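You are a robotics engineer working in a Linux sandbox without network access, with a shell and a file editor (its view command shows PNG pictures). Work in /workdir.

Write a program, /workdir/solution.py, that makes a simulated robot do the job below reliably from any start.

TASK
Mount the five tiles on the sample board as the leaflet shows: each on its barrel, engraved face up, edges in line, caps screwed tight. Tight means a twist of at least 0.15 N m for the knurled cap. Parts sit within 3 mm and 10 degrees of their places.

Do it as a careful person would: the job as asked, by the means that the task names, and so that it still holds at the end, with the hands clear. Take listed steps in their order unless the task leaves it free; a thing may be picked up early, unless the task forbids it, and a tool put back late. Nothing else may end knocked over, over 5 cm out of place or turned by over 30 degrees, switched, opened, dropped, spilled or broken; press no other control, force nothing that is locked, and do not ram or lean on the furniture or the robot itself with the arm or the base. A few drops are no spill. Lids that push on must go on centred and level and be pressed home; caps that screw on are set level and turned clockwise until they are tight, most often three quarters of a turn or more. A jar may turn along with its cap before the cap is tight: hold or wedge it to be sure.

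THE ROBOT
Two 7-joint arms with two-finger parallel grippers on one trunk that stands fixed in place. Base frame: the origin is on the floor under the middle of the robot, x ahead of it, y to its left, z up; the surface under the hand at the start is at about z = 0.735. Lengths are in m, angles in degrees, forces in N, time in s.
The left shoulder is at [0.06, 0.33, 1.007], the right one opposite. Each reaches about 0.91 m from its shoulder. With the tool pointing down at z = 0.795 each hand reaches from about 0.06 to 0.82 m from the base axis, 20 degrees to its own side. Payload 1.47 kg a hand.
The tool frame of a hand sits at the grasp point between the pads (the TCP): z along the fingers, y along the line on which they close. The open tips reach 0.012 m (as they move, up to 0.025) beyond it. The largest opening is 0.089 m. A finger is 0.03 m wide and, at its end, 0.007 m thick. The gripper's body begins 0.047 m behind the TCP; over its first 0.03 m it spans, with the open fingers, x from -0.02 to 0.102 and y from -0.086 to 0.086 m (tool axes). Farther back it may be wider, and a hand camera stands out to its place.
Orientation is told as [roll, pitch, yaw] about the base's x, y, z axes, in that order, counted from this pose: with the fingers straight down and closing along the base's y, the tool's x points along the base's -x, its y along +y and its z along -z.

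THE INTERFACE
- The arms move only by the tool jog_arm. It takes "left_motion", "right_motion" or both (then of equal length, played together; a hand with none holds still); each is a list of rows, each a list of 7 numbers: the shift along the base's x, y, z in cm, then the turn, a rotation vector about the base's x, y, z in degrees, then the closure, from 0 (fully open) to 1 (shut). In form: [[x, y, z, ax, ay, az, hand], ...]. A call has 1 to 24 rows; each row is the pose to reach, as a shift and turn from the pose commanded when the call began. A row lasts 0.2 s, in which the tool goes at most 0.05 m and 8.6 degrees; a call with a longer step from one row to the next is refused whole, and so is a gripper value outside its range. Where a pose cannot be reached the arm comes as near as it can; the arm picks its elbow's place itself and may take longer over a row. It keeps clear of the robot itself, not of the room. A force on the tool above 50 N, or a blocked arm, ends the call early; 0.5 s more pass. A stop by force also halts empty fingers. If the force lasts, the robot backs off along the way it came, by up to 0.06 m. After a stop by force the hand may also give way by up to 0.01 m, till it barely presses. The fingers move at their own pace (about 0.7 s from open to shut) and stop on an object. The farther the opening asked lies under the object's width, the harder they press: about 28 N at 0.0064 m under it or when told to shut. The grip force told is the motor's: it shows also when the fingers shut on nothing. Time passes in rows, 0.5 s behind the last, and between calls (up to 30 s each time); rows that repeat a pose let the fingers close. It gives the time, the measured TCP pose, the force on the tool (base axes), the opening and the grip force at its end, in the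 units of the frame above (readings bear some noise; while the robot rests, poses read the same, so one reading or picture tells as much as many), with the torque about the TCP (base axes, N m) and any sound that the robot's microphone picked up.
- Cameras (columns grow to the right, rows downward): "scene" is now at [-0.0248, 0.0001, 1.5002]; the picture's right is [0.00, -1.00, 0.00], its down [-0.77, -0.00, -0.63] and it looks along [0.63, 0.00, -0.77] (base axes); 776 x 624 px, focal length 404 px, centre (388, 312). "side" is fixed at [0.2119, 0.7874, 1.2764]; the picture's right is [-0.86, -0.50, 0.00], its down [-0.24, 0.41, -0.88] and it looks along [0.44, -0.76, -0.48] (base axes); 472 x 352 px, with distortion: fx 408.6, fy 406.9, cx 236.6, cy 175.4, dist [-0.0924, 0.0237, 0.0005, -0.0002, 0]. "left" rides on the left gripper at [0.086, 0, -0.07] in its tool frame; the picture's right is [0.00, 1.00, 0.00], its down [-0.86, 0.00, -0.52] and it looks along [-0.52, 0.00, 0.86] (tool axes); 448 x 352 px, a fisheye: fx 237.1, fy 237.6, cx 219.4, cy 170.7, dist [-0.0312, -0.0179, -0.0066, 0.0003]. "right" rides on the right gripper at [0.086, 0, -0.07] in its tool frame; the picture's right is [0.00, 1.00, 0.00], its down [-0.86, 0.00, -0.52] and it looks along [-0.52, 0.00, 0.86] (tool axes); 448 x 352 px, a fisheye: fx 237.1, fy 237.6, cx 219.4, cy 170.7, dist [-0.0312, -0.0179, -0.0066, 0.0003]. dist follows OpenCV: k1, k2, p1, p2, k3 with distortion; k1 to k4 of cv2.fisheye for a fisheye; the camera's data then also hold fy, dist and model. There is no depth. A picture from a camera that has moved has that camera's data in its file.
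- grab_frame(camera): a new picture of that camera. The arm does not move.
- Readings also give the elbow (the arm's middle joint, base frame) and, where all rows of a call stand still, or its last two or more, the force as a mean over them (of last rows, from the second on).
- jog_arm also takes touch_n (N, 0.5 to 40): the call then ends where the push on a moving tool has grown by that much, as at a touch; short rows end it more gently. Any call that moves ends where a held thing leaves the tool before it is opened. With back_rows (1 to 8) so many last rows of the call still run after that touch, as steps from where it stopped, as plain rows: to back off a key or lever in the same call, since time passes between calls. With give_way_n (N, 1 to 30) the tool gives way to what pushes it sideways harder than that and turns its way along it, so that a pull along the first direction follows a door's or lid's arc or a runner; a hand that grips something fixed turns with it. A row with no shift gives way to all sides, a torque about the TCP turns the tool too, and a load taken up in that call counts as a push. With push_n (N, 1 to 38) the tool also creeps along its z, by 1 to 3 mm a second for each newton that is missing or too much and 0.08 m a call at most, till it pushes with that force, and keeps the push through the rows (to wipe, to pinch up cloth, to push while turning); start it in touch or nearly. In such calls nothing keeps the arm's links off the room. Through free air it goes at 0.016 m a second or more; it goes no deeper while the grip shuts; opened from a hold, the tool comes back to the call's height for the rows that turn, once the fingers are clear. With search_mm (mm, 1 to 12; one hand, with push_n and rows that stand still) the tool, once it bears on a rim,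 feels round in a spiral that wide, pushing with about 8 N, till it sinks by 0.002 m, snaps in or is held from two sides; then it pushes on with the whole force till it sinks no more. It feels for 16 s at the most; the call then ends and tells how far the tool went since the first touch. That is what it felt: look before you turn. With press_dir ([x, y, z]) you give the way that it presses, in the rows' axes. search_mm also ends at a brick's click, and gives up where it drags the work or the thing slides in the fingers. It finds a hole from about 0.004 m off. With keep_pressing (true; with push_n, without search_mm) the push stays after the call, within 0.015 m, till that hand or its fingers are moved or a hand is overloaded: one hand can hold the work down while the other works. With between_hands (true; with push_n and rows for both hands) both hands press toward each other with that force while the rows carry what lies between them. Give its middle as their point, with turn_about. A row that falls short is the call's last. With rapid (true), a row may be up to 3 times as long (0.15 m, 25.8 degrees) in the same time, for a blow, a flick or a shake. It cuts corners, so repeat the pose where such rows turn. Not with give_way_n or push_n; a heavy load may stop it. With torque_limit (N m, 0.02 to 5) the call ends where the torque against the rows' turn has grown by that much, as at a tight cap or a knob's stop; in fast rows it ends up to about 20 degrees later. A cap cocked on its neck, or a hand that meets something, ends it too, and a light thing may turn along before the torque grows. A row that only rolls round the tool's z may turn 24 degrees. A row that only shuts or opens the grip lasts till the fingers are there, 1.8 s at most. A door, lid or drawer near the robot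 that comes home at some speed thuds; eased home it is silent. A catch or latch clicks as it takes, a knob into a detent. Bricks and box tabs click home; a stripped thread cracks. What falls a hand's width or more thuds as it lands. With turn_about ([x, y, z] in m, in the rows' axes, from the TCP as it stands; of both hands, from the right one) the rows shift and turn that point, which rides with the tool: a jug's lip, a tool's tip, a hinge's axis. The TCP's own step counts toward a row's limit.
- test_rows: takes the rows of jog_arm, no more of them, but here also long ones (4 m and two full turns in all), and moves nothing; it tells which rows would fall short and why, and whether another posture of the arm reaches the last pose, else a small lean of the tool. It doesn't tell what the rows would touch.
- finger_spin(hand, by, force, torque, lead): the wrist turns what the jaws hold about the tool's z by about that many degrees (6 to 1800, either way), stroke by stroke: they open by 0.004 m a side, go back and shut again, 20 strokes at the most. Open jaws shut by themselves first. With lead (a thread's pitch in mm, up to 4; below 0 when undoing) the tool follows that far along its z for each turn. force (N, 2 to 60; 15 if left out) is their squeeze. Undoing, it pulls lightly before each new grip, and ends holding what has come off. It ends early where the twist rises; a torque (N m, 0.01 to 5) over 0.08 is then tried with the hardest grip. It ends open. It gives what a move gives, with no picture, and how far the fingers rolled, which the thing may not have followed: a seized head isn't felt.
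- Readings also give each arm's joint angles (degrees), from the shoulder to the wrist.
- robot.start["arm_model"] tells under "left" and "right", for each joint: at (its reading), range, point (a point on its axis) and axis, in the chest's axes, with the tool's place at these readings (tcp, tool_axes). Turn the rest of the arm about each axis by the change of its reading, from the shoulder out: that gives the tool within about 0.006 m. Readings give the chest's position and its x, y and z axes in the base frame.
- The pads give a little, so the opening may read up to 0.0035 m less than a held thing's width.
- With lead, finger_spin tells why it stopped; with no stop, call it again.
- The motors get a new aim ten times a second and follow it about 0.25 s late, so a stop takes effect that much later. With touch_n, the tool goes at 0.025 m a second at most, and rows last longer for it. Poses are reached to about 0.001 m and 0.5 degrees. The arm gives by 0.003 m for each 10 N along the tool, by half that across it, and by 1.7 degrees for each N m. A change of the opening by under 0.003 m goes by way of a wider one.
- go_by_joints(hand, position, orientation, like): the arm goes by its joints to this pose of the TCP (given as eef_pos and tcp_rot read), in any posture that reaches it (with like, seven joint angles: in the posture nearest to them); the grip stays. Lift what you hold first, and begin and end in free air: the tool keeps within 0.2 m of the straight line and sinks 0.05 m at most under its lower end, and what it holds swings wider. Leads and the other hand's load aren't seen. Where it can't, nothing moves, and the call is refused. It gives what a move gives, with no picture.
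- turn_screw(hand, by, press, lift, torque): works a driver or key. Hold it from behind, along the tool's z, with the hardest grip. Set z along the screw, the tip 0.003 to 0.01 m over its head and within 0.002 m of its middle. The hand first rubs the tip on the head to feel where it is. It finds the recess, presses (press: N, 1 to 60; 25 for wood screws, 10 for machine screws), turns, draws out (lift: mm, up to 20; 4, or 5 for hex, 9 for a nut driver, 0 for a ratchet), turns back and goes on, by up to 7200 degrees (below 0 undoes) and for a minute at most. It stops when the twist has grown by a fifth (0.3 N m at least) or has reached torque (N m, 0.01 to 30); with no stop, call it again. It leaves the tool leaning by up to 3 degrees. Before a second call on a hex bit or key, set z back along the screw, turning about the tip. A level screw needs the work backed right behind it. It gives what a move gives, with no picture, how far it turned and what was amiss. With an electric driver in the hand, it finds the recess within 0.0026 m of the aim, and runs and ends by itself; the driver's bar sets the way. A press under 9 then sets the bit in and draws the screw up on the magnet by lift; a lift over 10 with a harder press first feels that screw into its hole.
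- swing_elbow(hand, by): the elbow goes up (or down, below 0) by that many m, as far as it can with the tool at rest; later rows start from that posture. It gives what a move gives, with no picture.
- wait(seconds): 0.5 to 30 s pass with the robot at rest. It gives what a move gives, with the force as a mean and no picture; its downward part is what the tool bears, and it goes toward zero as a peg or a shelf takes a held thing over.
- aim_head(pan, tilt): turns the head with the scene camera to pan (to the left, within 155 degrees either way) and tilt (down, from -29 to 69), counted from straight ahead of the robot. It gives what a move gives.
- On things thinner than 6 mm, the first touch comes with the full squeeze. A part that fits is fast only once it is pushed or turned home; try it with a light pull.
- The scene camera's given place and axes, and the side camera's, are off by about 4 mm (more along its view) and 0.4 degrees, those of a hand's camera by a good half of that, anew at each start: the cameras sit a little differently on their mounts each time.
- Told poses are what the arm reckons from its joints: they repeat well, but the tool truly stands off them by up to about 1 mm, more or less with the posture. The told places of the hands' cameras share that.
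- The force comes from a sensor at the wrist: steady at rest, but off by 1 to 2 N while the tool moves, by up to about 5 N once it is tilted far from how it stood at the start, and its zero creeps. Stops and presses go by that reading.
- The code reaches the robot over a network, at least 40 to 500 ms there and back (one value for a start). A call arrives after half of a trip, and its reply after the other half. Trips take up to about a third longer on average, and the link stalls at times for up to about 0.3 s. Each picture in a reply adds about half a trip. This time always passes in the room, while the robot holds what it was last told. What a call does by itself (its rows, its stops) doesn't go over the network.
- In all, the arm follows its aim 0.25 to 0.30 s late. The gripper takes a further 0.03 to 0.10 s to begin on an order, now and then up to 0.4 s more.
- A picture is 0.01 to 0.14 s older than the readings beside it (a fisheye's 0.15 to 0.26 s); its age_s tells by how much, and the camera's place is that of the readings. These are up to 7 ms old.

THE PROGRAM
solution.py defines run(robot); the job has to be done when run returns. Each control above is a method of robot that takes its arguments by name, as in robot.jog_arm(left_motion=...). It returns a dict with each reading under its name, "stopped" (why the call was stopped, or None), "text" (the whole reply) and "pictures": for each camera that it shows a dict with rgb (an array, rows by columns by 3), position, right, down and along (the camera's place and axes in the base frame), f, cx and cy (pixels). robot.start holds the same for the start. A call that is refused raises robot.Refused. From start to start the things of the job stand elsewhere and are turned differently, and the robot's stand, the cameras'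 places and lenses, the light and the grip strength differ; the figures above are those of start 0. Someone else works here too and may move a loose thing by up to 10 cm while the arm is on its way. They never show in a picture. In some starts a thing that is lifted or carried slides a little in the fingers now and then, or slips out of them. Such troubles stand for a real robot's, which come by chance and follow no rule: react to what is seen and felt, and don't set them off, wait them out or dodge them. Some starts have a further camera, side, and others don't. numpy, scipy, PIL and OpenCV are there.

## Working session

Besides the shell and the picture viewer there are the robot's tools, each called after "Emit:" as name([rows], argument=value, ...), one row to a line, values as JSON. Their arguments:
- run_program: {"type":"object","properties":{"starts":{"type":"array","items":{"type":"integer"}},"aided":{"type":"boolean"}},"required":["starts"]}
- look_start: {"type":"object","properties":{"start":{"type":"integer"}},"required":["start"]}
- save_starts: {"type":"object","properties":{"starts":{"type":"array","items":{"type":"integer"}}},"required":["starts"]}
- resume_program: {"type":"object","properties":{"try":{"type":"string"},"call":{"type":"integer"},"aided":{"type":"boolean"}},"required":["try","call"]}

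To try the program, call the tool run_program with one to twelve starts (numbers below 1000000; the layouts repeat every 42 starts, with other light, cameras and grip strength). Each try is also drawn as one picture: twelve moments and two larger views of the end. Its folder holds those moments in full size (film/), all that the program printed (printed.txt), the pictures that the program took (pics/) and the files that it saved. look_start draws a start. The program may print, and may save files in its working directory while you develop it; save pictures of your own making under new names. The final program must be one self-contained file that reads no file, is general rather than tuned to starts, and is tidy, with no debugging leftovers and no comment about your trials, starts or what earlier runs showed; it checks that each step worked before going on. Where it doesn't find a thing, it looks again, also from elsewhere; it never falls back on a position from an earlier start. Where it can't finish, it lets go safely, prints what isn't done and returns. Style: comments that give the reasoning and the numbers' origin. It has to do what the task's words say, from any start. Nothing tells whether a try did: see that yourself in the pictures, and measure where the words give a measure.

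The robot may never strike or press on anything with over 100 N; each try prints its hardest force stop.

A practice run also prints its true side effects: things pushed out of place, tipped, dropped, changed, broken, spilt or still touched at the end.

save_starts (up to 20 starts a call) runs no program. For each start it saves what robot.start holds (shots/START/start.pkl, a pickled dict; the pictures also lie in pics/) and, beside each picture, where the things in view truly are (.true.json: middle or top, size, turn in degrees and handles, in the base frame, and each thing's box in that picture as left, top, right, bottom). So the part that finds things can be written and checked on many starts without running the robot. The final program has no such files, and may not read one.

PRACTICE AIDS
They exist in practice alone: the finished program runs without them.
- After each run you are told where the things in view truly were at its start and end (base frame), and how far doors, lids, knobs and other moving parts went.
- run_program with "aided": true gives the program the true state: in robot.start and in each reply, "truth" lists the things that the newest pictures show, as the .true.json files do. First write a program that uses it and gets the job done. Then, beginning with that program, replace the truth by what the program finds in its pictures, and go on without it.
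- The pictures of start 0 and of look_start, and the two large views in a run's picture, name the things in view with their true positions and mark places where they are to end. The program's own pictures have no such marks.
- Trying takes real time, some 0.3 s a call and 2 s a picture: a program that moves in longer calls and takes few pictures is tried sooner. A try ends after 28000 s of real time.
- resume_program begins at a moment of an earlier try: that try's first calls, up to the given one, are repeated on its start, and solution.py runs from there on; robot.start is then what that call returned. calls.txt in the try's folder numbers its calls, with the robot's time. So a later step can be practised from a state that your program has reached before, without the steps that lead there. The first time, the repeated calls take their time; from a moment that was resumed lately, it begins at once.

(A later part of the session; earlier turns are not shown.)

```bash
cd /workdir && cat src/g_job.py
```

```text
STEPS = ([("short barrel", stud) for stud in FRONT] + [("tall barrel", stud) for stud in BACK]
         + [(stud, stud) for stud in TILES] + [("cap", stud) for stud in TILES])
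CLOSER_LOOKS = ((80, False), (-80, False), (40, True), (-40, True), (0, True))


class Missing(Exception):
    """A part is nowhere to be found within reach."""


def count_near(places, xy):
    return sum(norm(xy - place) < 0.012 for place in places)


class Job:
    def __init__(self, robot):
        self.robot = robot
        self.arms = [Arm(robot, "right"), Arm(robot, "left")]
        self.bench = Bench()
        self.screwings = {stud: Screwing(self.bench, stud) for stud in STUDS}
        self.stale = True               # the board has to be found anew
        self.slip = None                # a slip that has not been cleared up yet
        self.missed = []                # places where a grip has failed
        self.doubted = []               # places where a close look has not shown the listed part
        self.checked = set()            # steps whose result has been seen
        self.bared = False              # the back tiles have been taken off once, in search of a cap
        self.cap_top = np.array([1.0, 0, 0])    # the way that a lying cap's closed end is taken to look

    # ---- moving about

    def nearest_arm(self, point):
        return min(self.arms, key=lambda arm: norm(point[:2] - arm.shoulder[:2]))

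    def travel(self, arm, position, heading, lean):
        """Goes over the table at a safe height, by a way nearer to the robot if the leaflet is in the straight one."""
        for other in self.arms:
            if other is not arm:
                other.park()
        arm.rise()
        hand = hand_points(WIDEST)
        if self.bench.survey and any(self.bench.leaflet_gap(place + hand @ axes.T).min() < 0.005
                                     for place, axes in arm.way(position, heading, lean)[:-1]):
            dbg('DETOUR')  #DBG
            for end, turn in ((arm.position, ()), (position, (heading, lean))):
                nearer = np.clip(norm(end[:2] - arm.shoulder[:2]) - 0.5, 0, 0.15)
                arm.go(end - at_height(nearer * direction(arm.bearing(end)), 0), *turn)
        arm.go(position, heading, lean, rest=1)

    # ---- looking

    def take_stock(self):
        bench = self.bench
        for arm in self.arms:
            arm.park()
        for pan, tilt in ((None, None), (8, 52), (-5, 45), (20, 58)):
            if pan is not None:
                self.robot.aim_head(pan=pan, tilt=tilt)
            view = View(self.robot.grab_frame(camera="scene")["pictures"]["scene"])
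            board = Survey(view).find_board()
            if board is not None:
                break
        else:
            raise Setback("the board is not to be seen")
        if bench.mounted:
            board[2] = bench.board[2] + wrap(board[2] - bench.board[2], 180)
        bench.board, self.stale = board, True
        for arm in [arm for arm in self.arms if not arm.camera_fix.any()] or [self.nearest_arm(board)]:
            self.measure_board(arm)
        Fit([view], BOARD_OUTLINE, bench.board, BOARD_TOP, (0.025, 0.008, 0.004),
            (0, 0, 0, 0, 0, 0.004, 0.004, 0.008, 0.007, 0.007, 0.007), True)
        survey = Survey(view)
        survey.map_room(bench.board)
        bench.survey, self.stale = survey, False
        bench.enter([p for p in survey.find_parts(bench.board)
                     if self.nearest_arm(p.xy).least_lean(p.kind, p.xy) is not None], 0.025)
        dbg('stock', bench.board, survey.leaflet, [(p.kind, p.xy) for p in bench.loose])  #DBG

    def board_view(self, view):
        for part in self.bench.on_studs():
            if part.kind in TILES:
                view.hide(part.hull())
        return view

    def measure_board(self, arm):
        start = self.bench.board
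        arm.set_opening(WIDEST)
        bearing = arm.bearing(start)
        distance = min(norm(start[:2] - arm.shoulder[:2]), 0.66)
        views = []
        for swing in (-80, 0, 80) if arm.side == "right" else (80, 0, -80):
            spot = arm.shoulder[:2] + distance * direction(bearing) - 0.04 * direction(bearing + swing)
            self.travel(arm, at_height(spot, 0.88), bearing + swing, 0)
            views.append(self.board_view(arm.view()))
        for view in views:
            view.correct(np.zeros(6))
        plans = [Plan(view, start[:2], 0.22, 0.002, BOARD_TOP) for view in views]
        score = sum(plan.match(BOARD_OUTLINE, start[2] + np.array([-1.5, 0, 1.5]))[0] for plan in plans)
        near = norm(plans[0].xy - start[:2]) < 0.03
        fit = Fit(views, BOARD_OUTLINE, [*plans[0].xy[near][score[near].argmax()], start[2]], BOARD_TOP, (0.012, 0.005, 0.002),
                  (0.02, 0.02, 5, 0.0002, 0, 0.003, 0.003, 0.005, 0.005, 0.005, 0.005), True)
        dbg('calib', arm.side, fit.pose, fit.fix * 1e3, fit.seen, fit.agree)  #DBG
        if fit.agree < 0.8 or fit.seen < 80:
            raise Setback("the board is not where the head camera showed it")
        arm.camera_fix = fit.fix
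        reverse = not self.bench.mounted and sum(lettering_in_front(view, fit.pose) for view in views) < 0
        self.bench.board = fit.pose + (0, 0, 180 * reverse)

    def look_at_stud(self, arm, kind, stud, lean):
        """Hovers by a stud and brings the board's pose up to date; returns the view and the turn to mount with."""
        bench = self.bench
        turn = bench.mounting_turn(arm, kind, stud, lean)
        heading, xy = bench.board[2] + turn, bench.stud(stud)
        self.travel(arm, at_height(xy - 0.03 * direction(heading) - 0.02 * direction(arm.bearing(xy)), AIM), heading, lean)
        view = arm.view()
        fit = Fit([self.board_view(copy.deepcopy(view))], BOARD_OUTLINE, bench.board, BOARD_TOP, (0.008, 0.004, 0.002),
                  (0.004, 0.004, 2, 0.0002, 0.0005), True)
        dbg('track', (fit.pose - bench.board) * (1e3, 1e3, 1), 'raised', fit.raised * 1e3, fit.seen, fit.agree, fit.doubt * 1e3)  #DBG
        if fit.agree < 0.7 or fit.seen < 30:
            self.stale = True
            raise Setback("the board has moved")
        bench.board = fit.pose
        return view, turn

    def inspect(self, arm, part, leans=LEANS):
        """Looks at a listed part from two places and ends over it; returns the part that truly stands there."""
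        bench = self.bench
        gap, heading, lean = bench.best_grip(arm, part, leans)
        if gap is None:
            bench.loose.remove(part)
            return None
        arm.set_opening(WIDTH[part.kind] + 0.012)
        over = part.xy + grip_offset(part.kind, heading, lean)[:2]
        views = []
        for xy, z in ((over - 0.04 * (direction(heading) + direction(arm.bearing(over))), AIM), (over, TRAVEL)):
            self.travel(arm, at_height(xy, z), heading, lean)
            views.append(arm.view())
        seen = bench.parts_in(views, part.xy, 0.10)
        rec('inspect', centre=part.xy, fix=arm.camera_fix, board=bench.board, seen=[(p.kind, p.xy, p.yaw, p.axis[2]) for p in seen], heading=heading, lean=lean)  #DBG
        found = min(seen, key=lambda p: norm(p.xy - part.xy), default=None)
        bench.loose.remove(part)
        if found and norm(found.xy - part.xy) < 0.028 and found.axis[2] > 0:
            found.sure = True
        else:
            found = None
            bench.unclear.append(Part(None, part.xy))
            self.doubted.append(part.xy)
        bench.enter([p for p in seen if p.axis[2] > 0])
        dbg('look', part.kind, part.xy, '->', found and (found.kind, (found.xy - part.xy) * 1e3), [(p.kind, p.xy) for p in seen if p is not found])  #DBG
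        return found

    # ---- picking up and putting down

    def pick(self, arm, part, leans):
        """Picks up a standing part; returns the lean used, or None if it turns out not to be there."""
        kind = part.kind
        for _ in range(4):
            if count_near(self.missed + self.doubted, part.xy) >= 2:
                self.rescue(kind, self.set_right(part))
                return None
            expected, part = part, self.inspect(arm, part, leans)
            if part is None or part.kind != kind:
                return None
            gap, heading, lean = self.bench.best_grip(arm, part, leans)
            if gap is None:
                return None
            if norm(part.xy - expected.xy) < 0.015 and abs(wrap(heading - arm.heading)) < 45 and abs(lean - arm.lean) < 7:
                break
        tcp = at_height(part.xy, TABLE) + grip_offset(kind, heading, lean)
        dbg('pick', arm.side, kind, 'gap', gap, 'swing', wrap(heading - arm.bearing(part.xy)), 'lean', lean)  #DBG
        if gap < 0.001:
            self.rescue(kind, self.set_right(part))
            return None
        arm.go(tcp + 0.05 * UP, heading, lean)
        self.missed.append(part.xy)
        if arm.touch_down(tcp, 5) and arm.position[2] > tcp[2] + 0.002:
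            raise Setback(f"the fingers met something beside the {kind}")
        arm.take(part, WIDTH[kind])
        self.forget_failures(part.xy)
        self.bench.loose.remove(part)
        arm.rise()
        return lean

    def put_down(self, arm, goal, lean, swing=0, suits=lambda xy: True):
        """Sets the held part on a free spot of the table, toward a goal; returns the spot."""
        bench, part, axes = self.bench, arm.held, tool_axes(0, lean)
        lowest = TABLE - (hand_points(arm.width) @ axes[2]).min()

        def pose(xy):
            heading = arm.bearing(xy) + swing
            return at_height(xy - turned((axes @ arm.offset)[:2], heading), lowest), heading, lean

        def fits(xy):
            return (suits(xy) and all(arm.can_grip(part.kind, xy, arm.bearing(xy) + swing, a) for a in (arm.grip_lean, lean))
                    and bench.clearance(*pose(xy), WIDTH[part.kind]) > 0.005 and bench.wrist_is_clear(*pose(xy)))

        for _ in range(2):
            xy = bench.free_spot(part, goal, fits)
            tcp, heading, _ = pose(xy)
            for a in dict.fromkeys((arm.grip_lean, lean)):
                self.travel(arm, at_height(tcp[:2], TRAVEL), heading, a)
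            arm.glide(tcp + 0.04 * UP, step=0.02)
            arm.touch_down(tcp - 0.001 * UP, 5, step=0.004)
            dbg('put down', part.kind, xy, 'lean', lean, 'above', (arm.position[2] - lowest) * 1e3, arm.read('joint angles'), (arm.reply['stopped'] or '')[30:70])  #DBG
            if arm.position[2] < lowest + max(HEIGHT[part.kind] - 0.002, 0.013):
                break
            bench.unclear.append(Part(None, xy))
        bench.loose.append(Part(part.kind, xy, heading))
        arm.let_go()
        arm.rise()
        return xy

    def fetch(self, kind, stud, takers, lean):
        """Ends with a part of this kind in one of the hands that can mount it at this lean; returns that arm."""
        bench, goal = self.bench, self.bench.stud(stud)
        searches = self.searches(kind)
        for _ in range(150):
            options = []
            for part in bench.loose:
                if part.kind == kind or (kind not in TILES and part.kind not in TILES and not part.sure):
                    gaps = {arm: bench.best_grip(arm, part, [lean])[0] for arm in takers}
                    direct = [arm for arm, gap in gaps.items() if gap is not None and gap > 0.002]
                    arm = min(direct, key=lambda a: a.parked) if direct else self.nearest_arm(part.xy)
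                    cost = 3 * (part.kind != kind) + (not direct) + 0.3 * arm.parked + norm(part.xy - goal)
                    options.append((cost, part, arm, bool(direct)))
            if not options:
                if not next(searches, False):
                    break
                continue
            _, part, arm, direct = min(options, key=lambda option: option[0])
            if part.kind != kind:
                self.inspect(arm, part)
                continue
            used = self.pick(arm, part, [lean] if direct else LEANS)
            if used is not None and direct:
                return arm
            if used is not None:
                self.put_down(arm, goal, used, suits=lambda xy: any(
                    taker.can_grip(kind, xy + 0.01 * direction(taker.bearing(xy)), taker.bearing(xy) + 32, lean)
                    for taker in takers))
        raise Missing(f"no {kind} is to be found")

    # ---- parts that have gone astray

    def board_spots(self):
        return list(placed([(-0.125, 0), (0, 0), (0.125, 0)], self.bench.board))

    def searches(self, kind):
        """Ever wider searches for a part; the caller sees after each one whether that has turned up."""
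        bench = self.bench
        for wider in (False, True):
            if wider:
                bench.loose = []
                self.take_stock()
                yield True
            while bench.unclear:
                place = bench.unclear[-1]
                self.rescue(kind, place.xy)
                bench.unclear = [p for p in bench.unclear if norm(p.xy - place.xy) > 0.04]
                yield True
        grid = np.mgrid[0.43:1:0.15, -0.6:0.75:0.15].reshape(2, -1).T
        grid = grid[(bench.survey.at(bench.survey.to_edge, grid) > -0.05) & (board_distance(grid, bench.board) > 0)]
        for xy in self.board_spots() + sorted(grid, key=lambda xy: xy[0] + 0.5 * abs(xy[1] - bench.board[1])):
            self.rescue(kind, xy)
            yield True
        for look in CLOSER_LOOKS:
            for xy in self.board_spots():
                self.rescue(kind, xy, *look)
                yield True
        if kind == "cap" and not self.bared:
            self.bared = True
            self.slip = Slip(kind, *map(bench.stud, BACK))
            for stud in BACK:
                self.dismount(stud)
            raise Setback("a cap may have rolled under a back tile")

    def dismount(self, stud):
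        bench = self.bench
        if ("cap", stud) in bench.mounted:
            self.checked.discard(("cap", stud))
            (arm, *_), lean = bench.mounting_arms(self.arms, "cap", stud)
            self.approach_cap(arm, stud, lean).take_off()
            self.put_down(arm, bench.stud(stud), lean)
        arm, lean = self.grasp(bench.seated(stud, stud))
        bench.mounted.remove((stud, stud))
        self.put_down(arm, bench.stud(stud), lean)

    def clear_up(self):
        """Makes sure that a part that has slipped does not stay on the board."""
        kind, path = self.slip.kind, self.slip.path
        spots = self.board_spots()
        for xy in path:
            if min(norm(xy - spots)) > 0.09:
                spots.append(xy)
        any(self.rescue(kind, xy) for xy in sorted(spots, key=lambda xy: norm(xy - path[1])))
        self.slip = None

    def rescue(self, kind, xy, swing=0, lenient=False):
        """Looks round a spot for a part that lies amiss and stands it on the table; tells whether there was one."""
        for attempt in range(7):
            stray = self.examine(kind, xy, swing, lenient and attempt == 0)
            if stray is None:
                return attempt > 0
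            xy = self.set_right(stray)
        return True

    def examine(self, kind, xy, swing, lenient):
        """Lists the parts that stand round a spot, from three views; returns one of this kind that lies amiss."""
        bench, arm = self.bench, self.nearest_arm(xy)
        heading, views = arm.bearing(xy) + swing, []
        for ahead, aside in ((0, 0.06), (0, -0.06), (0.025, 0)):
            for lean in range(12, 50, 6):
                place = at_height(xy + turned((ahead - 0.033 - 0.0024 * lean, aside), heading), AIM)
                hand = place + hand_points(WIDEST) @ tool_axes(heading, lean).T
                if arm.reaches(place, heading, lean) and bench.leaflet_gap(hand).min() > 0.02:
                    arm.set_opening(WIDEST)
                    self.travel(arm, place, heading, lean)
                    views.append(arm.view())
                    break
        if len(views) < 2:
            return None
        dbg('EXAMINE', kind, xy, len(views))  #DBG
        rec('examine', kind=kind, centre=xy, fix=arm.camera_fix, board=bench.board, mounted=list(bench.mounted), n=len(views))  #DBG

        def alike(part):
            return (part.kind in TILES) == (kind in TILES)

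        def untried(xy):
            return count_near(self.missed, xy) < 6

        standing = bench.parts_in(views, xy, 0.1)
        bench.enter([p for p in standing if p.axis[2] > 0])
        for part in standing:
            if part.axis[2] < 0 and alike(part) and untried(part.xy):
                return Part(kind, part.xy, part.yaw, axis=part.axis)
        if kind in TILES and any(part.kind == kind for part in standing):
            return None
        on_studs = bench.on_studs()
        solids = on_studs + [p for p in bench.loose if p.kind in TILES and not alike(p)]
        for part in filter(alike, standing + on_studs):
            if not any(norm(p.xy - part.xy) < 0.001 and p.kind in TILES and p.foot > part.foot for p in on_studs):
                for view in views:
                    view.hide(part.hull())

        def allowed(middles):
            place = middles[:, :2]
            free = bench.gaps(middles, solids) > (0.001 if kind in TILES else 0.003)
            if kind == "cap":
                free &= bench.stud_gaps(middles) > 0.001
            for tile in bench.loose:
                if tile.kind in TILES and tile.kind != kind and alike(tile):
                    free &= norm(place - tile.xy) > 0.015
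            return free & untried(place) & (bench.survey.at(bench.survey.to_edge, place) > -0.025)

        stray = find_stray(views, kind, xy, allowed, bench.bears, lenient)
        if stray is None:
            return None
        beneath = [p.top for p in on_studs if p.distance(stray.xy) < 0 and p.foot < stray.foot + 0.003]
        stray.foot = max([stray.foot] + beneath)
        if kind not in TILES and abs(stray.axis[2]) < 0.85:
            toward = self.cap_top if kind == "cap" else np.r_[direction(heading), 0]
            stray.axis = stray.axis * np.copysign(1, stray.axis[:2] @ toward[:2])
            stray.yaw = azimuth(stray.axis)
        else:
            stray.axis = stray.axis * np.sign(stray.axis[2])
        return stray

    def forget_failures(self, xy):
        for places in (self.missed, self.doubted):
            places[:] = [place for place in places if not count_near([place], xy)]

    def drag_out(self, part):
        """Slides a part out from between its neighbours, with the shut fingertips pressed lightly on it."""
        bench, arm = self.bench, self.nearest_arm(part.xy)
        self.missed.append(part.xy)
        way = bench.way_out(part)
        heading = arm.bearing(part.xy) + wrap(azimuth(way) - arm.bearing(part.xy), 180)
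        lean = next((lean for lean in LEANS if arm.can_grip(part.kind, part.xy + way / 2, heading, lean)), None)
        if lean is None:
            raise Setback(f"the {part.kind} lies out of reach")
        tips = at_height(part.xy + 0.15 * way, part.foot)
        tcp = tips - tool_axes(heading, lean) @ (-0.015 * (lean > 0), 0, tip_length(0))
        arm.set_opening(0)
        self.travel(arm, at_height(tcp[:2], TRAVEL + 0.005), heading, lean)
        touched = arm.touch_down(tcp + 0.002 * UP, 2.5, step=0.004)
        dbg('DRAG', part.kind, part.xy, part.foot, part.axis, 'way', way, 'touched', touched, (arm.position[2] - tcp[2]) * 1e3)  #DBG
        if touched:
            arm.jog([[*(t * way), 0, 0, 0, 0] for t in np.linspace(0.1, 1, 10)], push_n=3, press_dir=[0, 0, -1])
            dbg('  dragged', (arm.position - tcp) * 1e3, arm.read('wrist_force'))  #DBG
        arm.rise()
        return part.xy + way / 2

    def grasp(self, part):
        """Grips a part that lies anywhere in any attitude, another way after each failure; returns arm and lean."""
        grips, failures = self.bench.awkward_grips(self.arms, part), count_near(self.missed, part.xy)
        self.missed.append(part.xy)
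        if not grips:
            raise Setback(f"the {part.kind} lies out of reach")
        gap, arm, tcp, heading, lean, width = grips[failures // 2 % len(grips)]
        dbg('GRASP', arm.side, part.kind, part.xy, part.foot, part.axis, 'swing', wrap(heading - arm.bearing(part.xy)), 'lean', lean, 'width', width, 'gap', gap)  #DBG
        arm.set_opening(width + 0.014)
        self.travel(arm, at_height(tcp[:2], TRAVEL + 0.005), heading, lean)
        if arm.touch_down(tcp, 4):
            dbg('  touch above', (arm.position[2] - tcp[2]) * 1e3)  #DBG
            if arm.position[2] > tcp[2] + 0.008:
                raise Setback(f"the fingers met something beside the {part.kind}")
            arm.go(arm.position + 0.0015 * UP)
        self.missed.append(part.xy)
        arm.take(part, width)
        self.forget_failures(part.xy)
        return arm, lean

    def set_right(self, stray):
        """Puts a stray on a free spot of the table, tipping it over if the grip allows that; returns the spot."""
        bench, kind = self.bench, stray.kind
        bench.loose, bench.unclear = ([p for p in parts if norm(p.xy - stray.xy) > 0.02] for parts in (bench.loose, bench.unclear))
        hemmed_in = all(gap < 0.001 for gap, *_ in bench.awkward_grips(self.arms, stray))
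        on_edge = kind in TILES and abs(stray.axis[2]) < 0.6
        if on_edge or (count_near(self.missed, stray.xy) + hemmed_in) % 2:
            return self.drag_out(stray)
        arm, lean = self.grasp(stray)
        axis = stray.axis @ arm.axes
        swing = np.clip(wrap(arm.heading - stray.yaw), -100, 100) if abs(stray.axis[2]) < 0.85 else 0
        tipping = TIPPING[kind in TILES]
        lean = tipping[1] if lean < 0 else lean
        arm.rise()

        def suits(xy):
            return (norm(xy - arm.shoulder[:2]) > 0.42 and arm.can_grip(kind, xy, arm.bearing(xy), tipping[0])
                    and norm(xy - stray.xy) > 0.06 and bench.survey.at(bench.survey.to_edge, xy) > 0.08)

        try:
            xy = self.put_down(arm, stray.xy, lean, swing, suits)
        except NoRoom:
            xy = self.put_down(arm, stray.xy, min(lean, 68), swing, suits)
        self.cap_top = arm.axes @ axis
        if lean == tipping[1]:
            arm.park()
        return xy

    # ---- mounting

    def set_on(self, arm, stud, lean):
        """Lowers the held part onto its stud."""
        bench, kind = self.bench, arm.held.kind
        tip, seat = tip_height(stud), seat_height(kind, stud)

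        def tcp(z):
            return at_height(bench.stud(stud), z) - tool_axes(heading, lean) @ arm.offset

        def underside():
            return (arm.position + arm.axes @ arm.offset)[2]

        for _ in range(3):
            view, turn = self.look_at_stud(arm, kind, stud, lean)
            for below in [step for step in bench.mounted if step[1] == stud][-1:]:
                if abs(self.check_seated(view, *below)) > 5:
                    self.checked.discard(below)
                    raise Setback(f"the {stud} tile has turned out of line")
            heading = bench.board[2] + turn
            arm.go(tcp(tip + max(HEIGHT[kind], 0.016)), heading, lean)
            if not arm.touch_down(tcp(tip + 0.004), 6):
                arm.touch_down(tcp(tip - 0.006), 6, step=0.0015)
            dbg('INSERT', kind, stud, 'sink', (tip - underside()) * 1e3, 'err', (arm.position - tcp(tip))[:2] * 1e3, arm.read('wrist_force'))  #DBG
            if underside() > tip - (0.0025 if kind == "cap" else 0.004):
                arm.jog([np.zeros(6)] * 3, push_n=5, search_mm=4, press_dir=[0, 0, -1])
                dbg('SEARCH sink', (tip - underside()) * 1e3, 'err', (arm.position - tcp(tip))[:2] * 1e3, 'relative', turned((arm.position - tcp(tip))[:2] * 1e3, -heading))  #DBG
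            if kind != "cap" and underside() < tip - 0.003:
                for force in (3, 6):
                    if underside() > seat + 0.0015:
                        arm.touch_down(arm.position + (seat - 0.002 - underside()) * UP, force, step=0.004)
                dbg('SEAT', kind, stud, (underside() - seat) * 1e3)  #DBG
            if underside() < tip - (0.0025 if kind == "cap" else 0.008):
                bench.mounted.append((kind, stud))
                return
        self.put_down(arm, bench.stud(stud), arm.grip_lean)
        any(self.rescue(kind, bench.stud(stud), *look) for look in CLOSER_LOOKS)
        raise Setback(f"the {kind} does not go onto its stud")

    def check_seated(self, view, kind, stud):
        """Makes sure that a barrel's or tile's outline shows where it should sit; returns by how much a tile is turned."""
        part, prism = self.bench.seated(kind, stud), Prism(kind)
        offsets = np.mgrid[-3:3.1:0.75, -3:3.1:0.75, :1, :1, :1, -30:30:1.5 if kind in TILES else 60].reshape(6, -1).T
        scores = prism.score([view], np.r_[part.xy, part.top - prism.half, 0, 0, part.yaw] + offsets * (1e-3, 1e-3, 0, 0, 0, 1))
        dbg('SEEN', kind, stud, scores.max(), offsets[scores.argmax()])  #DBG
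        if scores.max() < 0.3 and ("cap", stud) not in self.bench.mounted:
            self.bench.mounted.remove((kind, stud))
            raise Slip(kind, part.xy, part.xy)
        return offsets[scores.argmax(), 5] * (kind in TILES and scores.max() > 0.4)

    def straighten(self, stud, error):
        tile = self.bench.seated(stud, stud)
        tile.yaw += error
        arm, lean = self.grasp(tile)
        arm.held, heading = None, arm.heading - error
        arm.glide(at_height(tile.xy, tile.foot) - tool_axes(heading, lean) @ arm.offset, heading, lean, rest=1)
        arm.let_go()

    def mount(self, kind, stud):
        bench, screwing = self.bench, self.screwings[stud]
        self.checked.discard((kind, stud))
        if self.stale or self.slip:
            self.take_stock()
        if self.slip:
            self.clear_up()
        takers, lean = bench.mounting_arms(self.arms, kind, stud)
        arm = min(takers, key=lambda arm: arm.parked)
        if (kind, stud) not in bench.mounted:
            arm = self.fetch(kind, stud, takers, lean)
            self.set_on(arm, stud, lean)
        if kind == "cap" and not screwing.tight:
            self.approach_cap(arm, stud, lean).tighten()
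        if arm.closure == 1:
            arm.let_go()
        shown = stud if kind == "cap" else kind
        error = self.check_seated(self.look_at_stud(arm, shown, stud, lean)[0], shown, stud)
        if abs(error) > 5:
            if kind == "cap":
                self.approach_cap(arm, stud, lean).loosen()
                arm.let_go()
            self.straighten(stud, error)
            raise Setback(f"the {stud} tile had turned out of line")
        self.checked.add((kind, stud))

    def approach_cap(self, arm, stud, lean):
        screwing = self.screwings[stud]
        if not arm.held:
            arm.set_opening(WIDTH["cap"] + 0.012)
            self.look_at_stud(arm, "cap", stud, lean)
        holding = bool(arm.held)
        screwing.begin(arm, lean)
        if not holding:
            arm.go(np.r_[screwing.grip_place()[:2], TRAVEL])
            if arm.touch_down(screwing.grip_place(), 5):
                raise Setback("the fingers met something beside the cap")
        return screwing

    def recover(self):
        """Leaves both hands empty and above the work."""
        for arm in self.arms:
            if arm.parked:
                continue
            if not arm.held:
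                arm.let_go()
            else:
                self.put_down(arm, arm.position[:2], arm.grip_lean)
            arm.park()

    def attempt(self, action, *arguments):
        """Tells whether an action went through; a setback is reported and a slip is kept in mind."""
        try:
            action(*arguments)
        except (Setback, self.robot.Refused) as why:
            dbg('SETBACK', why)  #DBG
            print("Setback:", why)
            self.slip = why if isinstance(why, Slip) else self.slip
            return False
        return True

    def steps_left(self):
        return [step for step in STEPS if step not in self.bench.mounted or step not in self.checked]

    def work(self):
        attempts = dict.fromkeys(STEPS, 15)
        while self.steps_left():
            step = self.steps_left()[0]
            dbg('STEP', step)  #DBG
            attempts[step] -= 1
            if not self.attempt(self.mount, *step) and not (attempts[step] > 0 and self.come_clear()):
                return

    def come_clear(self):
        return any(self.attempt(self.recover) for _ in range(4))


def run(robot):
    robot = Spy(robot)  #DBG
    job = Job(robot)
    hook(job)  #DBG
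    try:
        job.work()
    except Missing as why:
        print("Giving up:", why)
    except Exception:  #DBG
        import traceback; traceback.print_exc(file=__import__('sys').stdout)  #DBG
    job.come_clear()
    robot.grab_frame(camera="scene")  #DBG
    left = [f"{kind} tile" if kind in TILES else f"{kind} for the {stud} tile" for kind, stud in job.steps_left()]
    print("Not done: " + ", ".join(left) if left else "All done.")
    finish()  #DBG
```

```bash
cd /workdir && cat src/z_dbg.py dev/hook0.py dev/ev.sh dev/x11.py dev/x10.py dev/x3.py
```

```text
_T = [0.0]
def _f(x):
    if isinstance(x, (float, np.floating)): return '%.3f' % x
    if isinstance(x, np.ndarray): return '[' + ' '.join(('%.4f' if abs(x).max() < 1.2 else '%.2f') % v for v in x.ravel()) + ']'
    if isinstance(x, (list, tuple)): return '(' + ', '.join(_f(v) for v in x) + ')'
    return str(x)
def dbg(*a): print('%.1f' % _T[0], *[_f(x) for x in a])
def note(arm, *a):
    r = arm.reply; _T[0] = r['time']
    print('   . %.1f' % r['time'], arm.side[0], *a, _f(arm.position), 'h%.0f l%.1f' % (arm.heading, arm.lean), 'w%.4f' % arm.width, 'F', r[arm.side + '_wrist_force'], 'Mz', r[arm.side + '_moment'][2], 'J7', r[arm.side + '_joint angles'][6], r['stopped'] or '')
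_R = []; _N = [0]; _TR = [None]
class Spy:
    def __init__(s, r): s.r = r
    def __getattr__(s, k): return getattr(s.r, k)
    def grab_frame(s, **k):
        r = s.r.grab_frame(**k); _N[0] += 1; _TR[0] = r.get('truth'); _R.append(dict(tag='pic', pic=_N[0] - 1, t=_T[0], truth=_TR[0])); return r
def rec(tag, **k): _R.append(dict(tag=tag, pic=_N[0] - 1, t=_T[0], **k))
def finish():
    import pickle; pickle.dump(_R, open('rec.pkl', 'wb')); print(' ' * 4000)
def hook(job): pass
def hook(job):
    robot=job.robot
    b=[t for t in robot.start['truth'] if 'board' in t['name']]
    if b and any(norm(np.array(b[0]['centre'][:2])-c)<0.004 for c in UNDO_BOARDS): return undo_hook(job)
    if not b or not any(norm(np.array(b[0]['centre'][:2])-c)<0.004 for c in DROP_BOARDS): return
    rng=np.random.default_rng(int(abs(robot.start['left_eef_pos'][0])*1e4+robot.start['pictures']['scene']['rgb'][::50,::50].sum()))
    todo=set(map(tuple,[STEPS[rng.integers(3)],STEPS[3+rng.integers(2)],STEPS[5+rng.integers(3)],STEPS[8+rng.integers(2)],STEPS[10],STEPS[11],STEPS[13]]))
    print('DROP MODE',todo); shift={STEPS[rng.integers(15)]}
    def no_screw(self): self.tight=True
    Screwing.tighten=no_screw
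    plain=job.set_on
    def set_on(arm,stud,lean):
        kind=arm.held.kind
        if (kind,stud) in shift:
            shift.clear(); d=np.r_[0.04*direction(rng.random()*360),rng.normal()*4]; job.bench.board=job.bench.board+d; dbg('BOARD SHIFT',d)
        if (kind,stud) in todo:
            todo.remove((kind,stud)); xy=job.bench.stud(stud)
            heading=job.bench.board[2]+job.bench.mounting_turn(arm,kind,stud,lean)
            goal=at_height(xy-0.03*direction(heading)*rng.random(),AIM-0.03*rng.random())
            start=arm.aim; t=min(rng.random()*1.25,1); arm.held=None
            if t<1:
                n=int(max(norm(goal-start)/0.045,3))+1; k=int(t*n)
                arm.reply=robot.jog_arm(**{arm.side+'_motion':[[*(100*(goal-start)*(i+1)/n).tolist(),0,0,0,1.0 if i<k else 1-(WIDTH[kind]+0.02)/WIDEST] for i in range(n)]}); arm.aim=arm.position
            else:
                arm.go(goal,heading,lean); arm.grip(WIDTH[kind]+0.02)
            robot.wait(seconds=2); robot.grab_frame(camera='scene')
            name={'cap':'knurled cap'}.get(kind,kind+' tile' if kind in TILES else kind)
            dbg('DROPPED',kind,'t',t,[(x['centre'],x['tilt']) for x in _TR[0] if x['name']==name and not any(norm(np.array(x['centre'][:2])-p.xy)<0.015 and (p.kind==kind or p.kind is None) for p in job.bench.loose+job.bench.on_studs())])
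            raise Slip(kind,start,arm.position)
        plain(arm,stud,lean)
    job.set_on=set_on

def undo_hook(job):
    rng=np.random.default_rng(int(job.robot.start['pictures']['scene']['rgb'][::50,::50].sum()))
    flips=set(rng.choice(TILES,3,replace=False)); askew={TILES[rng.integers(5)]}; print('UNDO MODE',flips,askew)
    fetch,check,work=job.fetch,job.check_seated,job.work
    def new_fetch(kind,stud,takers,lean):
        if kind in flips:
            flips.remove(kind); p=[p for p in job.bench.loose if p.kind==kind]
            p=p and job.inspect(job.nearest_arm(p[0].xy),p[0])
            if p:
                dbg('FLIP',kind); p.axis=-UP; job.set_right(p); job.robot.grab_frame(camera='scene'); dbg('FLIPPED',[(x['centre'],x['tilt']) for x in _TR[0] if x['name']==kind+' tile'])
        return fetch(kind,stud,takers,lean)
    def new_check(view,kind,stud):
        e=check(view,kind,stud)
        if kind in askew and job.screwings[stud].tight:
            askew.clear(); dbg('ASKEW',stud); return 15.
        return e
    def new_work():
        work()
        if not job.steps_left():
            dbg('DISMOUNT')
            def undo():
                job.slip=Slip('cap',*map(job.bench.stud,BACK))
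                for stud in BACK: job.dismount(stud)
            job.attempt(undo); job.come_clear(); work()
    job.fetch,job.check_seated,job.work=new_fetch,new_check,new_work
#!/bin/sh
# events of a run: ev.sh RUN [from-time] [to-time]
grep -v '^   \.' /workdir/runs/$1/printed.txt | grep -v -E '^[0-9.]+ (track|SEAT|SEEN|INSERT|STEP|turn|look|pick|EXAMINE|calib|stock)|^Setback|  round|  tile |^ *$' | awk -v a=${2:-0} -v b=${3:-99999} '!(/stray/ && match($0,/score [0-9.]+/) && substr($0,RSTART+6,RLENGTH-6)+0<0.42) && (!($1+0>0) || ($1+0>=a && $1+0<=b))' | cut -c1-${W:-175}
from x3 import *
import time
for run,t0,t1 in (('026_start227',940,952),('025_start184',340,342),('024_start201',616,618)):
  for r in records(run,('examine',)):
    if t0<r['t']<t1:
        t=time.time(); print(run,r['t'],[('%.2f'%l[0][3],int(l[0][5][1])) for s,l in (examine(r) for _ in range(8))],(time.time()-t)/8,flush=True)
from x3 import *
r=[r for r in records('026_start227',('examine',)) if 940<r['t']<945][0]
P=pics(r['run']); views=[mk(P[r['pic']-k],r['fix']) for k in range(3)][::-1]
pr=Prism('teal'); rng=np.random.default_rng(0)
poses=np.c_[np.array([0.461,0.32,0.775])+rng.normal(size=(20000,3))*0.001,rng.uniform(0,360,20000),rng.normal(size=20000)*2+70,rng.uniform(0,60,20000)]
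for k in range(6):
    s=pr.score(views,poses); o=np.argsort(-s)[:50]; best=poses[o[0]]; print(s[o[0]],best.round(3))
    poses=np.r_[poses[o],np.repeat(poses[o],40,0)+rng.normal(size=(2000,6))*(5e-4,5e-4,5e-4,1,1,1)]
print([pr.score([v],best[None]) for v in views],pr.score(views,best[None],2.0))
ims=[]
for v in views:
    im=cv2.resize((v.rgb*(0.5+0.5*v.usable[...,None])).astype(np.uint8)[...,::-1],None,fx=3,fy=3,interpolation=cv2.INTER_CUBIC)
    uv=v.project(best[:3]+pr.corners[[0,2]].reshape(-1,3)@pr.axes(best).T)*3+1
    for p in uv: cv2.circle(im,tuple(p.astype(int)),1,(0,0,255),-1)
    c=uv.mean(0).astype(int); ims.append(im[c[1]-200:c[1]+200,c[0]-200:c[0]+200])
cv2.imwrite('/workdir/v/m.png',np.hstack(ims))
"""re-run examine offline on recorded views"""
from ds import *
import lib
from lib import *
log=[]; lib.dbg=lambda *a: log.append(a)
lib.rec=lambda *a,**k:None
class Fake:
    def __init__(s,views): s.views=list(views); s.camera_fix=None
    def bearing(s,xy): return 0.
    def reaches(s,*a): return bool(s.views)
    def set_opening(s,w): pass
    def view(s): return s.views.pop(0)
CA=np.array([[0,1,0],[-0.857,0,-0.515],[-0.515,0,0.857]]).T
def mk(f,fix):
    v=View(load(f),fix); axes=v.told_axes@CA.T; pos=v.told_place-axes@(0.086,0,-0.07); half,tip=WIDEST/2,tip_length(WIDEST)
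    for side in (-1,1):
        v.hide(pos+np.array([(x,side*(half+o),z) for x in (-0.017,0.017) for o,z in ((0,tip+0.002),(0.013,tip+0.002),(0,-0.05),(0.04,-0.05))])@axes.T)
    return v
SV={}
def examine(r):
    P=pics(r['run'])
    class R: start=pickle.load(open('/workdir/shots/0/start.pkl','rb'))
    job=Job(R()); b=job.bench; b.board=r['board']; b.mounted=r['mounted']
    if r['run'] not in SV:
        sv=Survey(View(load([p for p in P if p.endswith('scene.png')][0]))); sv.map_room(b.board); SV[r['run']]=sv
    b.survey=SV[r['run']]; b.leaflet_gap=lambda p:np.ones(p.shape[:-1])
    arm=Fake([mk(P[r['pic']-k],r['fix']) for k in range(r['n'])][::-1]); job.nearest_arm=lambda xy:arm; job.travel=lambda *a:None
    log.clear(); s=job.examine(r["kind"],r["centre"],0,False)
    return s,[l for l in log if 'stray' in l[0]]
if __name__=='__main__':
  for r in records(sys.argv[1],('examine',)):
    if (r['kind'] in TILES)!=(sys.argv[2]=='tile'): continue
    if len(sys.argv)>3 and not float(sys.argv[3])<r['t']<float(sys.argv[4]): continue
    s,l=examine(r); name={'cap':'knurled cap'}.get(r['kind'],r['kind']+' tile' if r['kind'] in TILES else r['kind'])
    T=[(t['centre'],t['tilt']) for t in r['all'] if t['name']==name and abs(np.array(t['centre'][:2])-r['centre']).max()<0.1 and not any(norm(np.array(t['centre'])-np.r_[placed(STUDS[st],r['board']),seat_height(k,st)+HEIGHT[k]/2])<0.007 for k,st in r['mounted'])]
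    print(r['run'][4:],round(r['t']),r['kind'],*['%.2f %s %.0f'%(x[3],np.round(x[4],3),x[5][1]) for x in l],T,flush=True)
```

```bash
cd /workdir && grep -n "does not come off" runs/026_start229/printed.txt | head; n=$(grep -n "does not come off" runs/026_start229/printed.txt | head -1 | cut -d: -f1); sed -n "$((n-75)),$((n+3))p" runs/026_start229/printed.txt | cut -c1-260
```

```text
1324:1613.1 SETBACK the cap does not come off
1325:Setback: the cap does not come off
   . 1503.7 l jog 14 {} [0.7579 0.7560 0.8665] h27 l29.9 w0.0888 F [0.1, 0.8, -0.8] Mz -0.07 J7 -0.4 
   . 1505.3 l jog 4 {} [0.8131 0.6486 0.8653] h27 l29.9 w0.0888 F [0.0, 0.9, -1.3] Mz -0.08 J7 11.7 
   . 1507.4 l jog 3 {} [0.7962 0.7067 0.8652] h27 l35.9 w0.0888 F [0.0, 0.7, -0.9] Mz -0.08 J7 8.8 
1507.4 EXAMINE cap [0.8800 0.7500] 3
1507.4   stray cap score 0.273 [0.8506 0.8163 0.7447] [88.27 90.00 42.44]
   . 1510.3 l jog 3 {} [0.7240 0.6706 0.9302] h27 l36.0 w0.0888 F [-0.2, 1.1, -0.8] Mz -0.14 J7 11.5 
   . 1512.8 l park [0.2501 0.5198 0.9999] h90 l0.1 w0.0888 F [0.0, 1.1, -0.7] Mz 0.01 J7 44.8 
   . 1517.3 r jog 15 {} [0.8132 -0.3800 0.8656] h-9 l18.0 w0.0883 F [0.0, 1.0, -0.2] Mz -0.04 J7 16.5 
   . 1519.6 r jog 4 {} [0.7969 -0.4974 0.8647] h-8 l17.9 w0.0883 F [-0.2, 0.9, -0.2] Mz -0.05 J7 4.5 
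   . 1521.8 r jog 3 {} [0.8293 -0.4430 0.8650] h-8 l18.0 w0.0883 F [-0.2, 1.2, -0.2] Mz -0.06 J7 7.7 
1521.8 EXAMINE cap [0.8800 -0.4500] 3
1521.8   stray cap score 0.273 [0.9622 -0.4429 0.7430] [86.22 90.00 64.66]
   . 1527.4 r jog 18 {} [0.3714 0.1316 0.8655] h2 l-0.1 w0.0343 F [0.3, 0.8, 0.0] Mz -0.01 J7 68.8 
1527.4 track [-1.49 -0.80 0.55] raised 0.018 99 1.000 [0.1835 0.2386]
   . 1528.7 r jog 2 {} [0.4127 0.1474 0.8360] h2 l0.0 w0.0343 F [0.6, 0.7, 0.0] Mz 0.0 J7 67.7 
   . 1530.3 r jog 5 {'touch_n': 5} [0.4127 0.1474 0.8157] h2 l-0.1 w0.0343 F [0.2, 0.9, 0.0] Mz 0.0 J7 68.2 
   . 1531.2 r jog 1 {} [0.4128 0.1476 0.8254] h2 l0.1 w0.0343 F [0.5, 1.1, -0.4] Mz 0.01 J7 68.0 
   . 1532.7 r jog 4 {} [0.4125 0.1476 0.8263] h-83 l0.0 w0.0343 F [0.3, 0.7, -0.8] Mz -0.01 J7 145.8 
   . 1533.5 r jog 1 {} [0.4122 0.1478 0.8161] h-83 l0.1 w0.0343 F [0.4, 1.0, 0.0] Mz 0.01 J7 146.1 
   . 1534.8 r jog 1 {} [0.4131 0.1476 0.8162] h-83 l0.1 w0.0216 F [3.0, 1.3, 0.1] Mz -0.02 J7 146.2 
   . 1538.0 r jog 12 {} [0.4126 0.1478 0.8170] h-168 l0.2 w0.0216 F [-0.1, 1.5, -0.4] Mz -0.25 J7 -107.3 
1538.0 turn red -275 [-0.10 1.50 -0.40] -136.696 138.304 False
   . 1539.0 r jog 1 {} [0.4126 0.1478 0.8170] h-168 l0.2 w0.0336 F [0.2, 0.6, -0.2] Mz 0.01 J7 -107.9 
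   . 1539.9 r jog 1 {} [0.4122 0.1476 0.8254] h-168 l0.2 w0.0336 F [0.3, 0.6, -0.3] Mz 0.0 J7 -108.1 
   . 1542.9 r jog 12 {} [0.4125 0.1484 0.8261] h-84 l-0.3 w0.0336 F [0.3, 1.1, -0.5] Mz 0.0 J7 146.5 
   . 1543.8 r jog 1 {} [0.4128 0.1478 0.8172] h-83 l0.2 w0.0336 F [0.4, 0.9, -0.2] Mz 0.01 J7 146.7 
   . 1545.0 r jog 1 {} [0.4127 0.1478 0.8170] h-83 l0.2 w0.0211 F [0.9, 1.0, -0.3] Mz -0.01 J7 146.8 
   . 1548.0 r jog 12 {} [0.4128 0.1477 0.8181] h-178 l0.4 w0.0216 F [-0.3, 0.4, 0.0] Mz -0.01 J7 -97.9 
1548.0 turn red -540 [-0.3000 0.4000 0.0000] -136.696 138.304 False
   . 1549.2 r jog 5 {'touch_n': 3} [0.4128 0.1477 0.8181] h-178 l0.4 w0.0216 F [-0.3, 0.8, -1.1] Mz 0.01 J7 -97.8 stopped in row 3 (right hand): the force on the tool changed by as much as was asked; the commanded pose now lies on the row's line, as far along 
   . 1550.6 r jog 1 {} [0.4129 0.1477 0.8182] h-178 l0.4 w0.0336 F [0.5, 0.7, -0.3] Mz 0.0 J7 -97.8 
   . 1551.4 r jog 1 {} [0.4127 0.1473 0.8248] h-178 l-0.2 w0.0336 F [0.7, 0.7, -0.1] Mz 0.02 J7 -97.6 
   . 1554.5 r jog 12 {} [0.4125 0.1482 0.8247] h-83 l-0.3 w0.0336 F [0.3, 0.9, -0.2] Mz 0.0 J7 145.7 
   . 1555.3 r jog 1 {} [0.4119 0.1480 0.8158] h-83 l0.2 w0.0336 F [0.2, 0.8, -0.2] Mz 0.01 J7 146.1 
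   . 1556.5 r jog 1 {} [0.4122 0.1480 0.8158] h-83 l0.2 w0.0216 F [2.1, 1.2, -0.2] Mz -0.01 J7 146.2 
   . 1559.5 r jog 12 {} [0.4119 0.1477 0.8170] h-168 l0.3 w0.0216 F [-0.4, -0.4, 0.3] Mz -0.17 J7 -107.0 
1559.5 turn red -275 [-0.4000 -0.4000 0.3000] -136.696 138.304 False
   . 1560.6 r jog 1 {} [0.4119 0.1478 0.8171] h-168 l0.3 w0.0336 F [0.2, 0.6, -0.3] Mz 0.0 J7 -107.1 
   . 1561.4 r jog 1 {} [0.4120 0.1476 0.8259] h-168 l-0.2 w0.0336 F [0.4, 0.6, 0.0] Mz 0.0 J7 -107.0 
   . 1564.5 r jog 12 {} [0.4124 0.1478 0.8262] h-83 l-0.3 w0.0336 F [0.7, 0.8, -0.3] Mz 0.01 J7 146.5 
   . 1565.3 r jog 1 {} [0.4128 0.1480 0.8168] h-83 l0.2 w0.0336 F [0.1, 1.1, -0.1] Mz 0.0 J7 146.9 
   . 1566.3 r jog 1 {} [0.4121 0.1481 0.8167] h-83 l0.2 w0.0216 F [-0.1, 0.8, -0.2] Mz -0.01 J7 146.9 
   . 1569.3 r jog 12 {} [0.4122 0.1477 0.8180] h-178 l0.2 w0.0216 F [-0.3, -0.2, 1.6] Mz -0.05 J7 -98.5 
1569.3 turn red -540 [-0.30 -0.20 1.60] -136.696 138.304 False
   . 1570.4 r jog 5 {'touch_n': 3} [0.4122 0.1477 0.8180] h-178 l0.1 w0.0211 F [0.3, 0.9, -0.5] Mz 0.02 J7 -98.5 stopped in row 3 (right hand): the force on the tool changed by as much as was asked; the commanded pose now lies on the row's line, as far along a
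   . 1571.5 r jog 1 {} [0.4122 0.1477 0.8180] h-178 l0.1 w0.0336 F [0.2, 0.7, -0.3] Mz 0.0 J7 -98.5 
   . 1572.3 r jog 1 {} [0.4122 0.1479 0.8254] h-178 l-0.0 w0.0336 F [0.0, 1.0, -0.5] Mz 0.02 J7 -98.7 
   . 1575.3 r jog 12 {} [0.4114 0.1488 0.8251] h-84 l-0.1 w0.0336 F [0.0, 1.1, -0.3] Mz 0.01 J7 146.6 
   . 1576.2 r jog 1 {} [0.4125 0.1474 0.8154] h-83 l-0.0 w0.0336 F [0.1, 0.8, 0.0] Mz 0.01 J7 146.5 
   . 1577.2 r jog 1 {} [0.4122 0.1472 0.8155] h-83 l0.0 w0.0211 F [-1.1, 0.3, -0.2] Mz -0.01 J7 146.5 
   . 1580.3 r jog 12 {} [0.4130 0.1480 0.8166] h-168 l0.3 w0.0216 F [0.1, 0.7, 0.0] Mz -0.24 J7 -107.3 
1580.3 turn red -275 [0.1000 0.7000 0.0000] -136.696 138.304 False
   . 1581.4 r jog 1 {} [0.4130 0.1480 0.8166] h-168 l0.3 w0.0336 F [0.3, 0.7, -0.2] Mz 0.0 J7 -107.8 
   . 1582.2 r jog 1 {} [0.4128 0.1478 0.8258] h-168 l-0.2 w0.0336 F [0.4, 1.0, -0.2] Mz 0.0 J7 -107.8 
   . 1585.4 r jog 12 {} [0.4128 0.1476 0.8260] h-84 l-0.4 w0.0336 F [0.1, 0.8, -0.3] Mz 0.01 J7 146.5 
   . 1586.2 r jog 1 {} [0.4121 0.1477 0.8172] h-83 l0.1 w0.0336 F [0.2, 0.7, 0.1] Mz 0.01 J7 146.9 
   . 1587.3 r jog 1 {} [0.4121 0.1476 0.8172] h-84 l0.1 w0.0211 F [0.4, 0.5, 0.0] Mz 0.0 J7 146.9 
   . 1590.3 r jog 12 {} [0.4128 0.1480 0.8180] h-178 l0.4 w0.0216 F [0.4, -0.1, 1.5] Mz 0.01 J7 -97.6 
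1590.3 turn red -540 [0.40 -0.10 1.50] -136.696 138.304 False
   . 1591.5 r jog 5 {'touch_n': 3} [0.4128 0.1480 0.8180] h-178 l0.4 w0.0216 F [0.1, 0.0, -0.8] Mz 0.03 J7 -97.6 stopped in row 3 (right hand): the force on the tool changed by as much as was asked; the commanded pose now lies on the row's line, as far along a
   . 1592.5 r jog 1 {} [0.4127 0.1482 0.8182] h-178 l0.3 w0.0336 F [0.2, 0.5, -0.5] Mz 0.01 J7 -97.8 
   . 1593.4 r jog 1 {} [0.4126 0.1478 0.8246] h-178 l-0.2 w0.0336 F [0.3, 0.6, -0.2] Mz 0.0 J7 -97.6 
   . 1596.4 r jog 12 {} [0.4119 0.1488 0.8254] h-83 l-0.3 w0.0336 F [0.3, 0.6, -0.2] Mz 0.01 J7 146.1 
   . 1597.2 r jog 1 {} [0.4115 0.1478 0.8156] h-83 l0.3 w0.0336 F [0.3, 0.8, 0.2] Mz 0.01 J7 146.5 
   . 1598.5 r jog 1 {} [0.4117 0.1478 0.8157] h-83 l0.3 w0.0216 F [0.4, 0.8, 0.1] Mz -0.01 J7 146.6 
   . 1601.5 r jog 12 {} [0.4127 0.1477 0.8167] h-168 l0.3 w0.0216 F [0.0, -0.2, -0.1] Mz -0.2 J7 -107.1 
1601.5 turn red -275 [0.0000 -0.2000 -0.1000] -136.696 138.304 False
   . 1603.1 r jog 1 {} [0.4124 0.1479 0.8168] h-168 l0.3 w0.0336 F [0.3, 0.6, -0.3] Mz 0.01 J7 -107.6 
   . 1603.9 r jog 1 {} [0.4122 0.1475 0.8255] h-168 l-0.2 w0.0336 F [0.4, 1.0, -0.1] Mz 0.0 J7 -107.4 
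   . 1607.0 r jog 12 {} [0.4130 0.1474 0.8255] h-83 l-0.1 w0.0336 F [0.3, 0.7, 0.0] Mz 0.01 J7 146.9 
   . 1607.8 r jog 1 {} [0.4118 0.1484 0.8170] h-83 l0.0 w0.0336 F [0.3, 0.9, 0.0] Mz 0.01 J7 146.8 
   . 1608.9 r jog 1 {} [0.4119 0.1484 0.8170] h-83 l0.0 w0.0211 F [0.5, 1.0, -0.2] Mz -0.03 J7 146.9 
   . 1611.9 r jog 12 {} [0.4124 0.1478 0.8178] h-178 l0.1 w0.0216 F [-0.9, -1.3, 0.3] Mz 0.0 J7 -97.8 
1611.9 turn red -540 [-0.90 -1.30 0.30] -136.696 138.304 False
   . 1613.1 r jog 5 {'touch_n': 3} [0.4126 0.1478 0.8185] h-178 l0.1 w0.0216 F [0.1, 0.6, -0.2] Mz 0.0 J7 -97.8 stopped in row 3 (right hand): the force on the tool changed by as much as was asked; the commanded pose now lies on the row's line, as far along as
1613.1 SETBACK the cap does not come off
Setback: the cap does not come off
   . 1614.2 r jog 1 {} [0.4124 0.1479 0.8178] h-178 l0.1 w0.0336 F [0.1, 0.9, -0.1] Mz 0.01 J7 -97.7 
   . 1615.0 r jog 1 {} [0.4122 0.1475 0.8352] h-178 l0.0 w0.0336 F [0.2, 0.6, 0.2] Mz 0.01 J7 -98.3 
```

```bash
cd /workdir && for r in 226 231 232 235 237 238 222 223; do echo == $r; grep -c "UNDO MODE" runs/026_start$r/printed.txt; grep "touch_n': 3}" runs/026_start$r/printed.txt | awk '{ if ($5==5 || $5==4) print }' | cut -c1-240 | tail -8; done
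```

```text
== 226
0
== 231
0
   . 1657.6 r jog 5 {'touch_n': 3} [0.5354 -0.1628 0.8178] h147 l0.3 w0.0216 F [0.6, 0.5, 0.7] Mz 0.04 J7 -103.5 stopped in row 3 (right hand): the force on the tool changed by as much as was asked; the commanded pose now lies on the row's 
   . 1681.0 r jog 4 {'touch_n': 3} [0.5353 -0.1632 0.8257] h147 l-0.3 w0.0216 F [0.0, 0.1, 0.6] Mz 0.01 J7 -100.9 
== 232
0
== 235
1
   . 1779.4 l jog 4 {'touch_n': 3} [0.7114 0.1392 0.8258] h-89 l0.1 w0.0219 F [-0.4, -0.1, 0.0] Mz -0.01 J7 -64.4 
   . 1907.9 r jog 5 {'touch_n': 3} [0.5913 0.1026 0.8260] h-36 l0.4 w0.0219 F [0.1, -1.6, -1.4] Mz -0.01 J7 79.2 
== 237
1
   . 1439.3 r jog 4 {'touch_n': 3} [0.5442 0.0882 0.8256] h-31 l0.2 w0.0216 F [0.5, -0.4, 0.9] Mz 0.01 J7 71.7 
   . 1550.6 l jog 4 {'touch_n': 3} [0.6178 0.1882 0.8256] h-88 l0.2 w0.0216 F [0.2, -0.1, -1.3] Mz -0.02 J7 -65.9 
== 238
1
   . 1977.8 r jog 4 {'touch_n': 3} [0.5831 0.0998 0.8251] h-33 l0.2 w0.0216 F [0.3, 0.6, 0.6] Mz -0.03 J7 78.3 
   . 2099.4 l jog 4 {'touch_n': 3} [0.7063 0.0856 0.8257] h-93 l-0.1 w0.0221 F [0.5, -0.2, -0.4] Mz -0.01 J7 -53.3 
== 222
0
== 223
0
```

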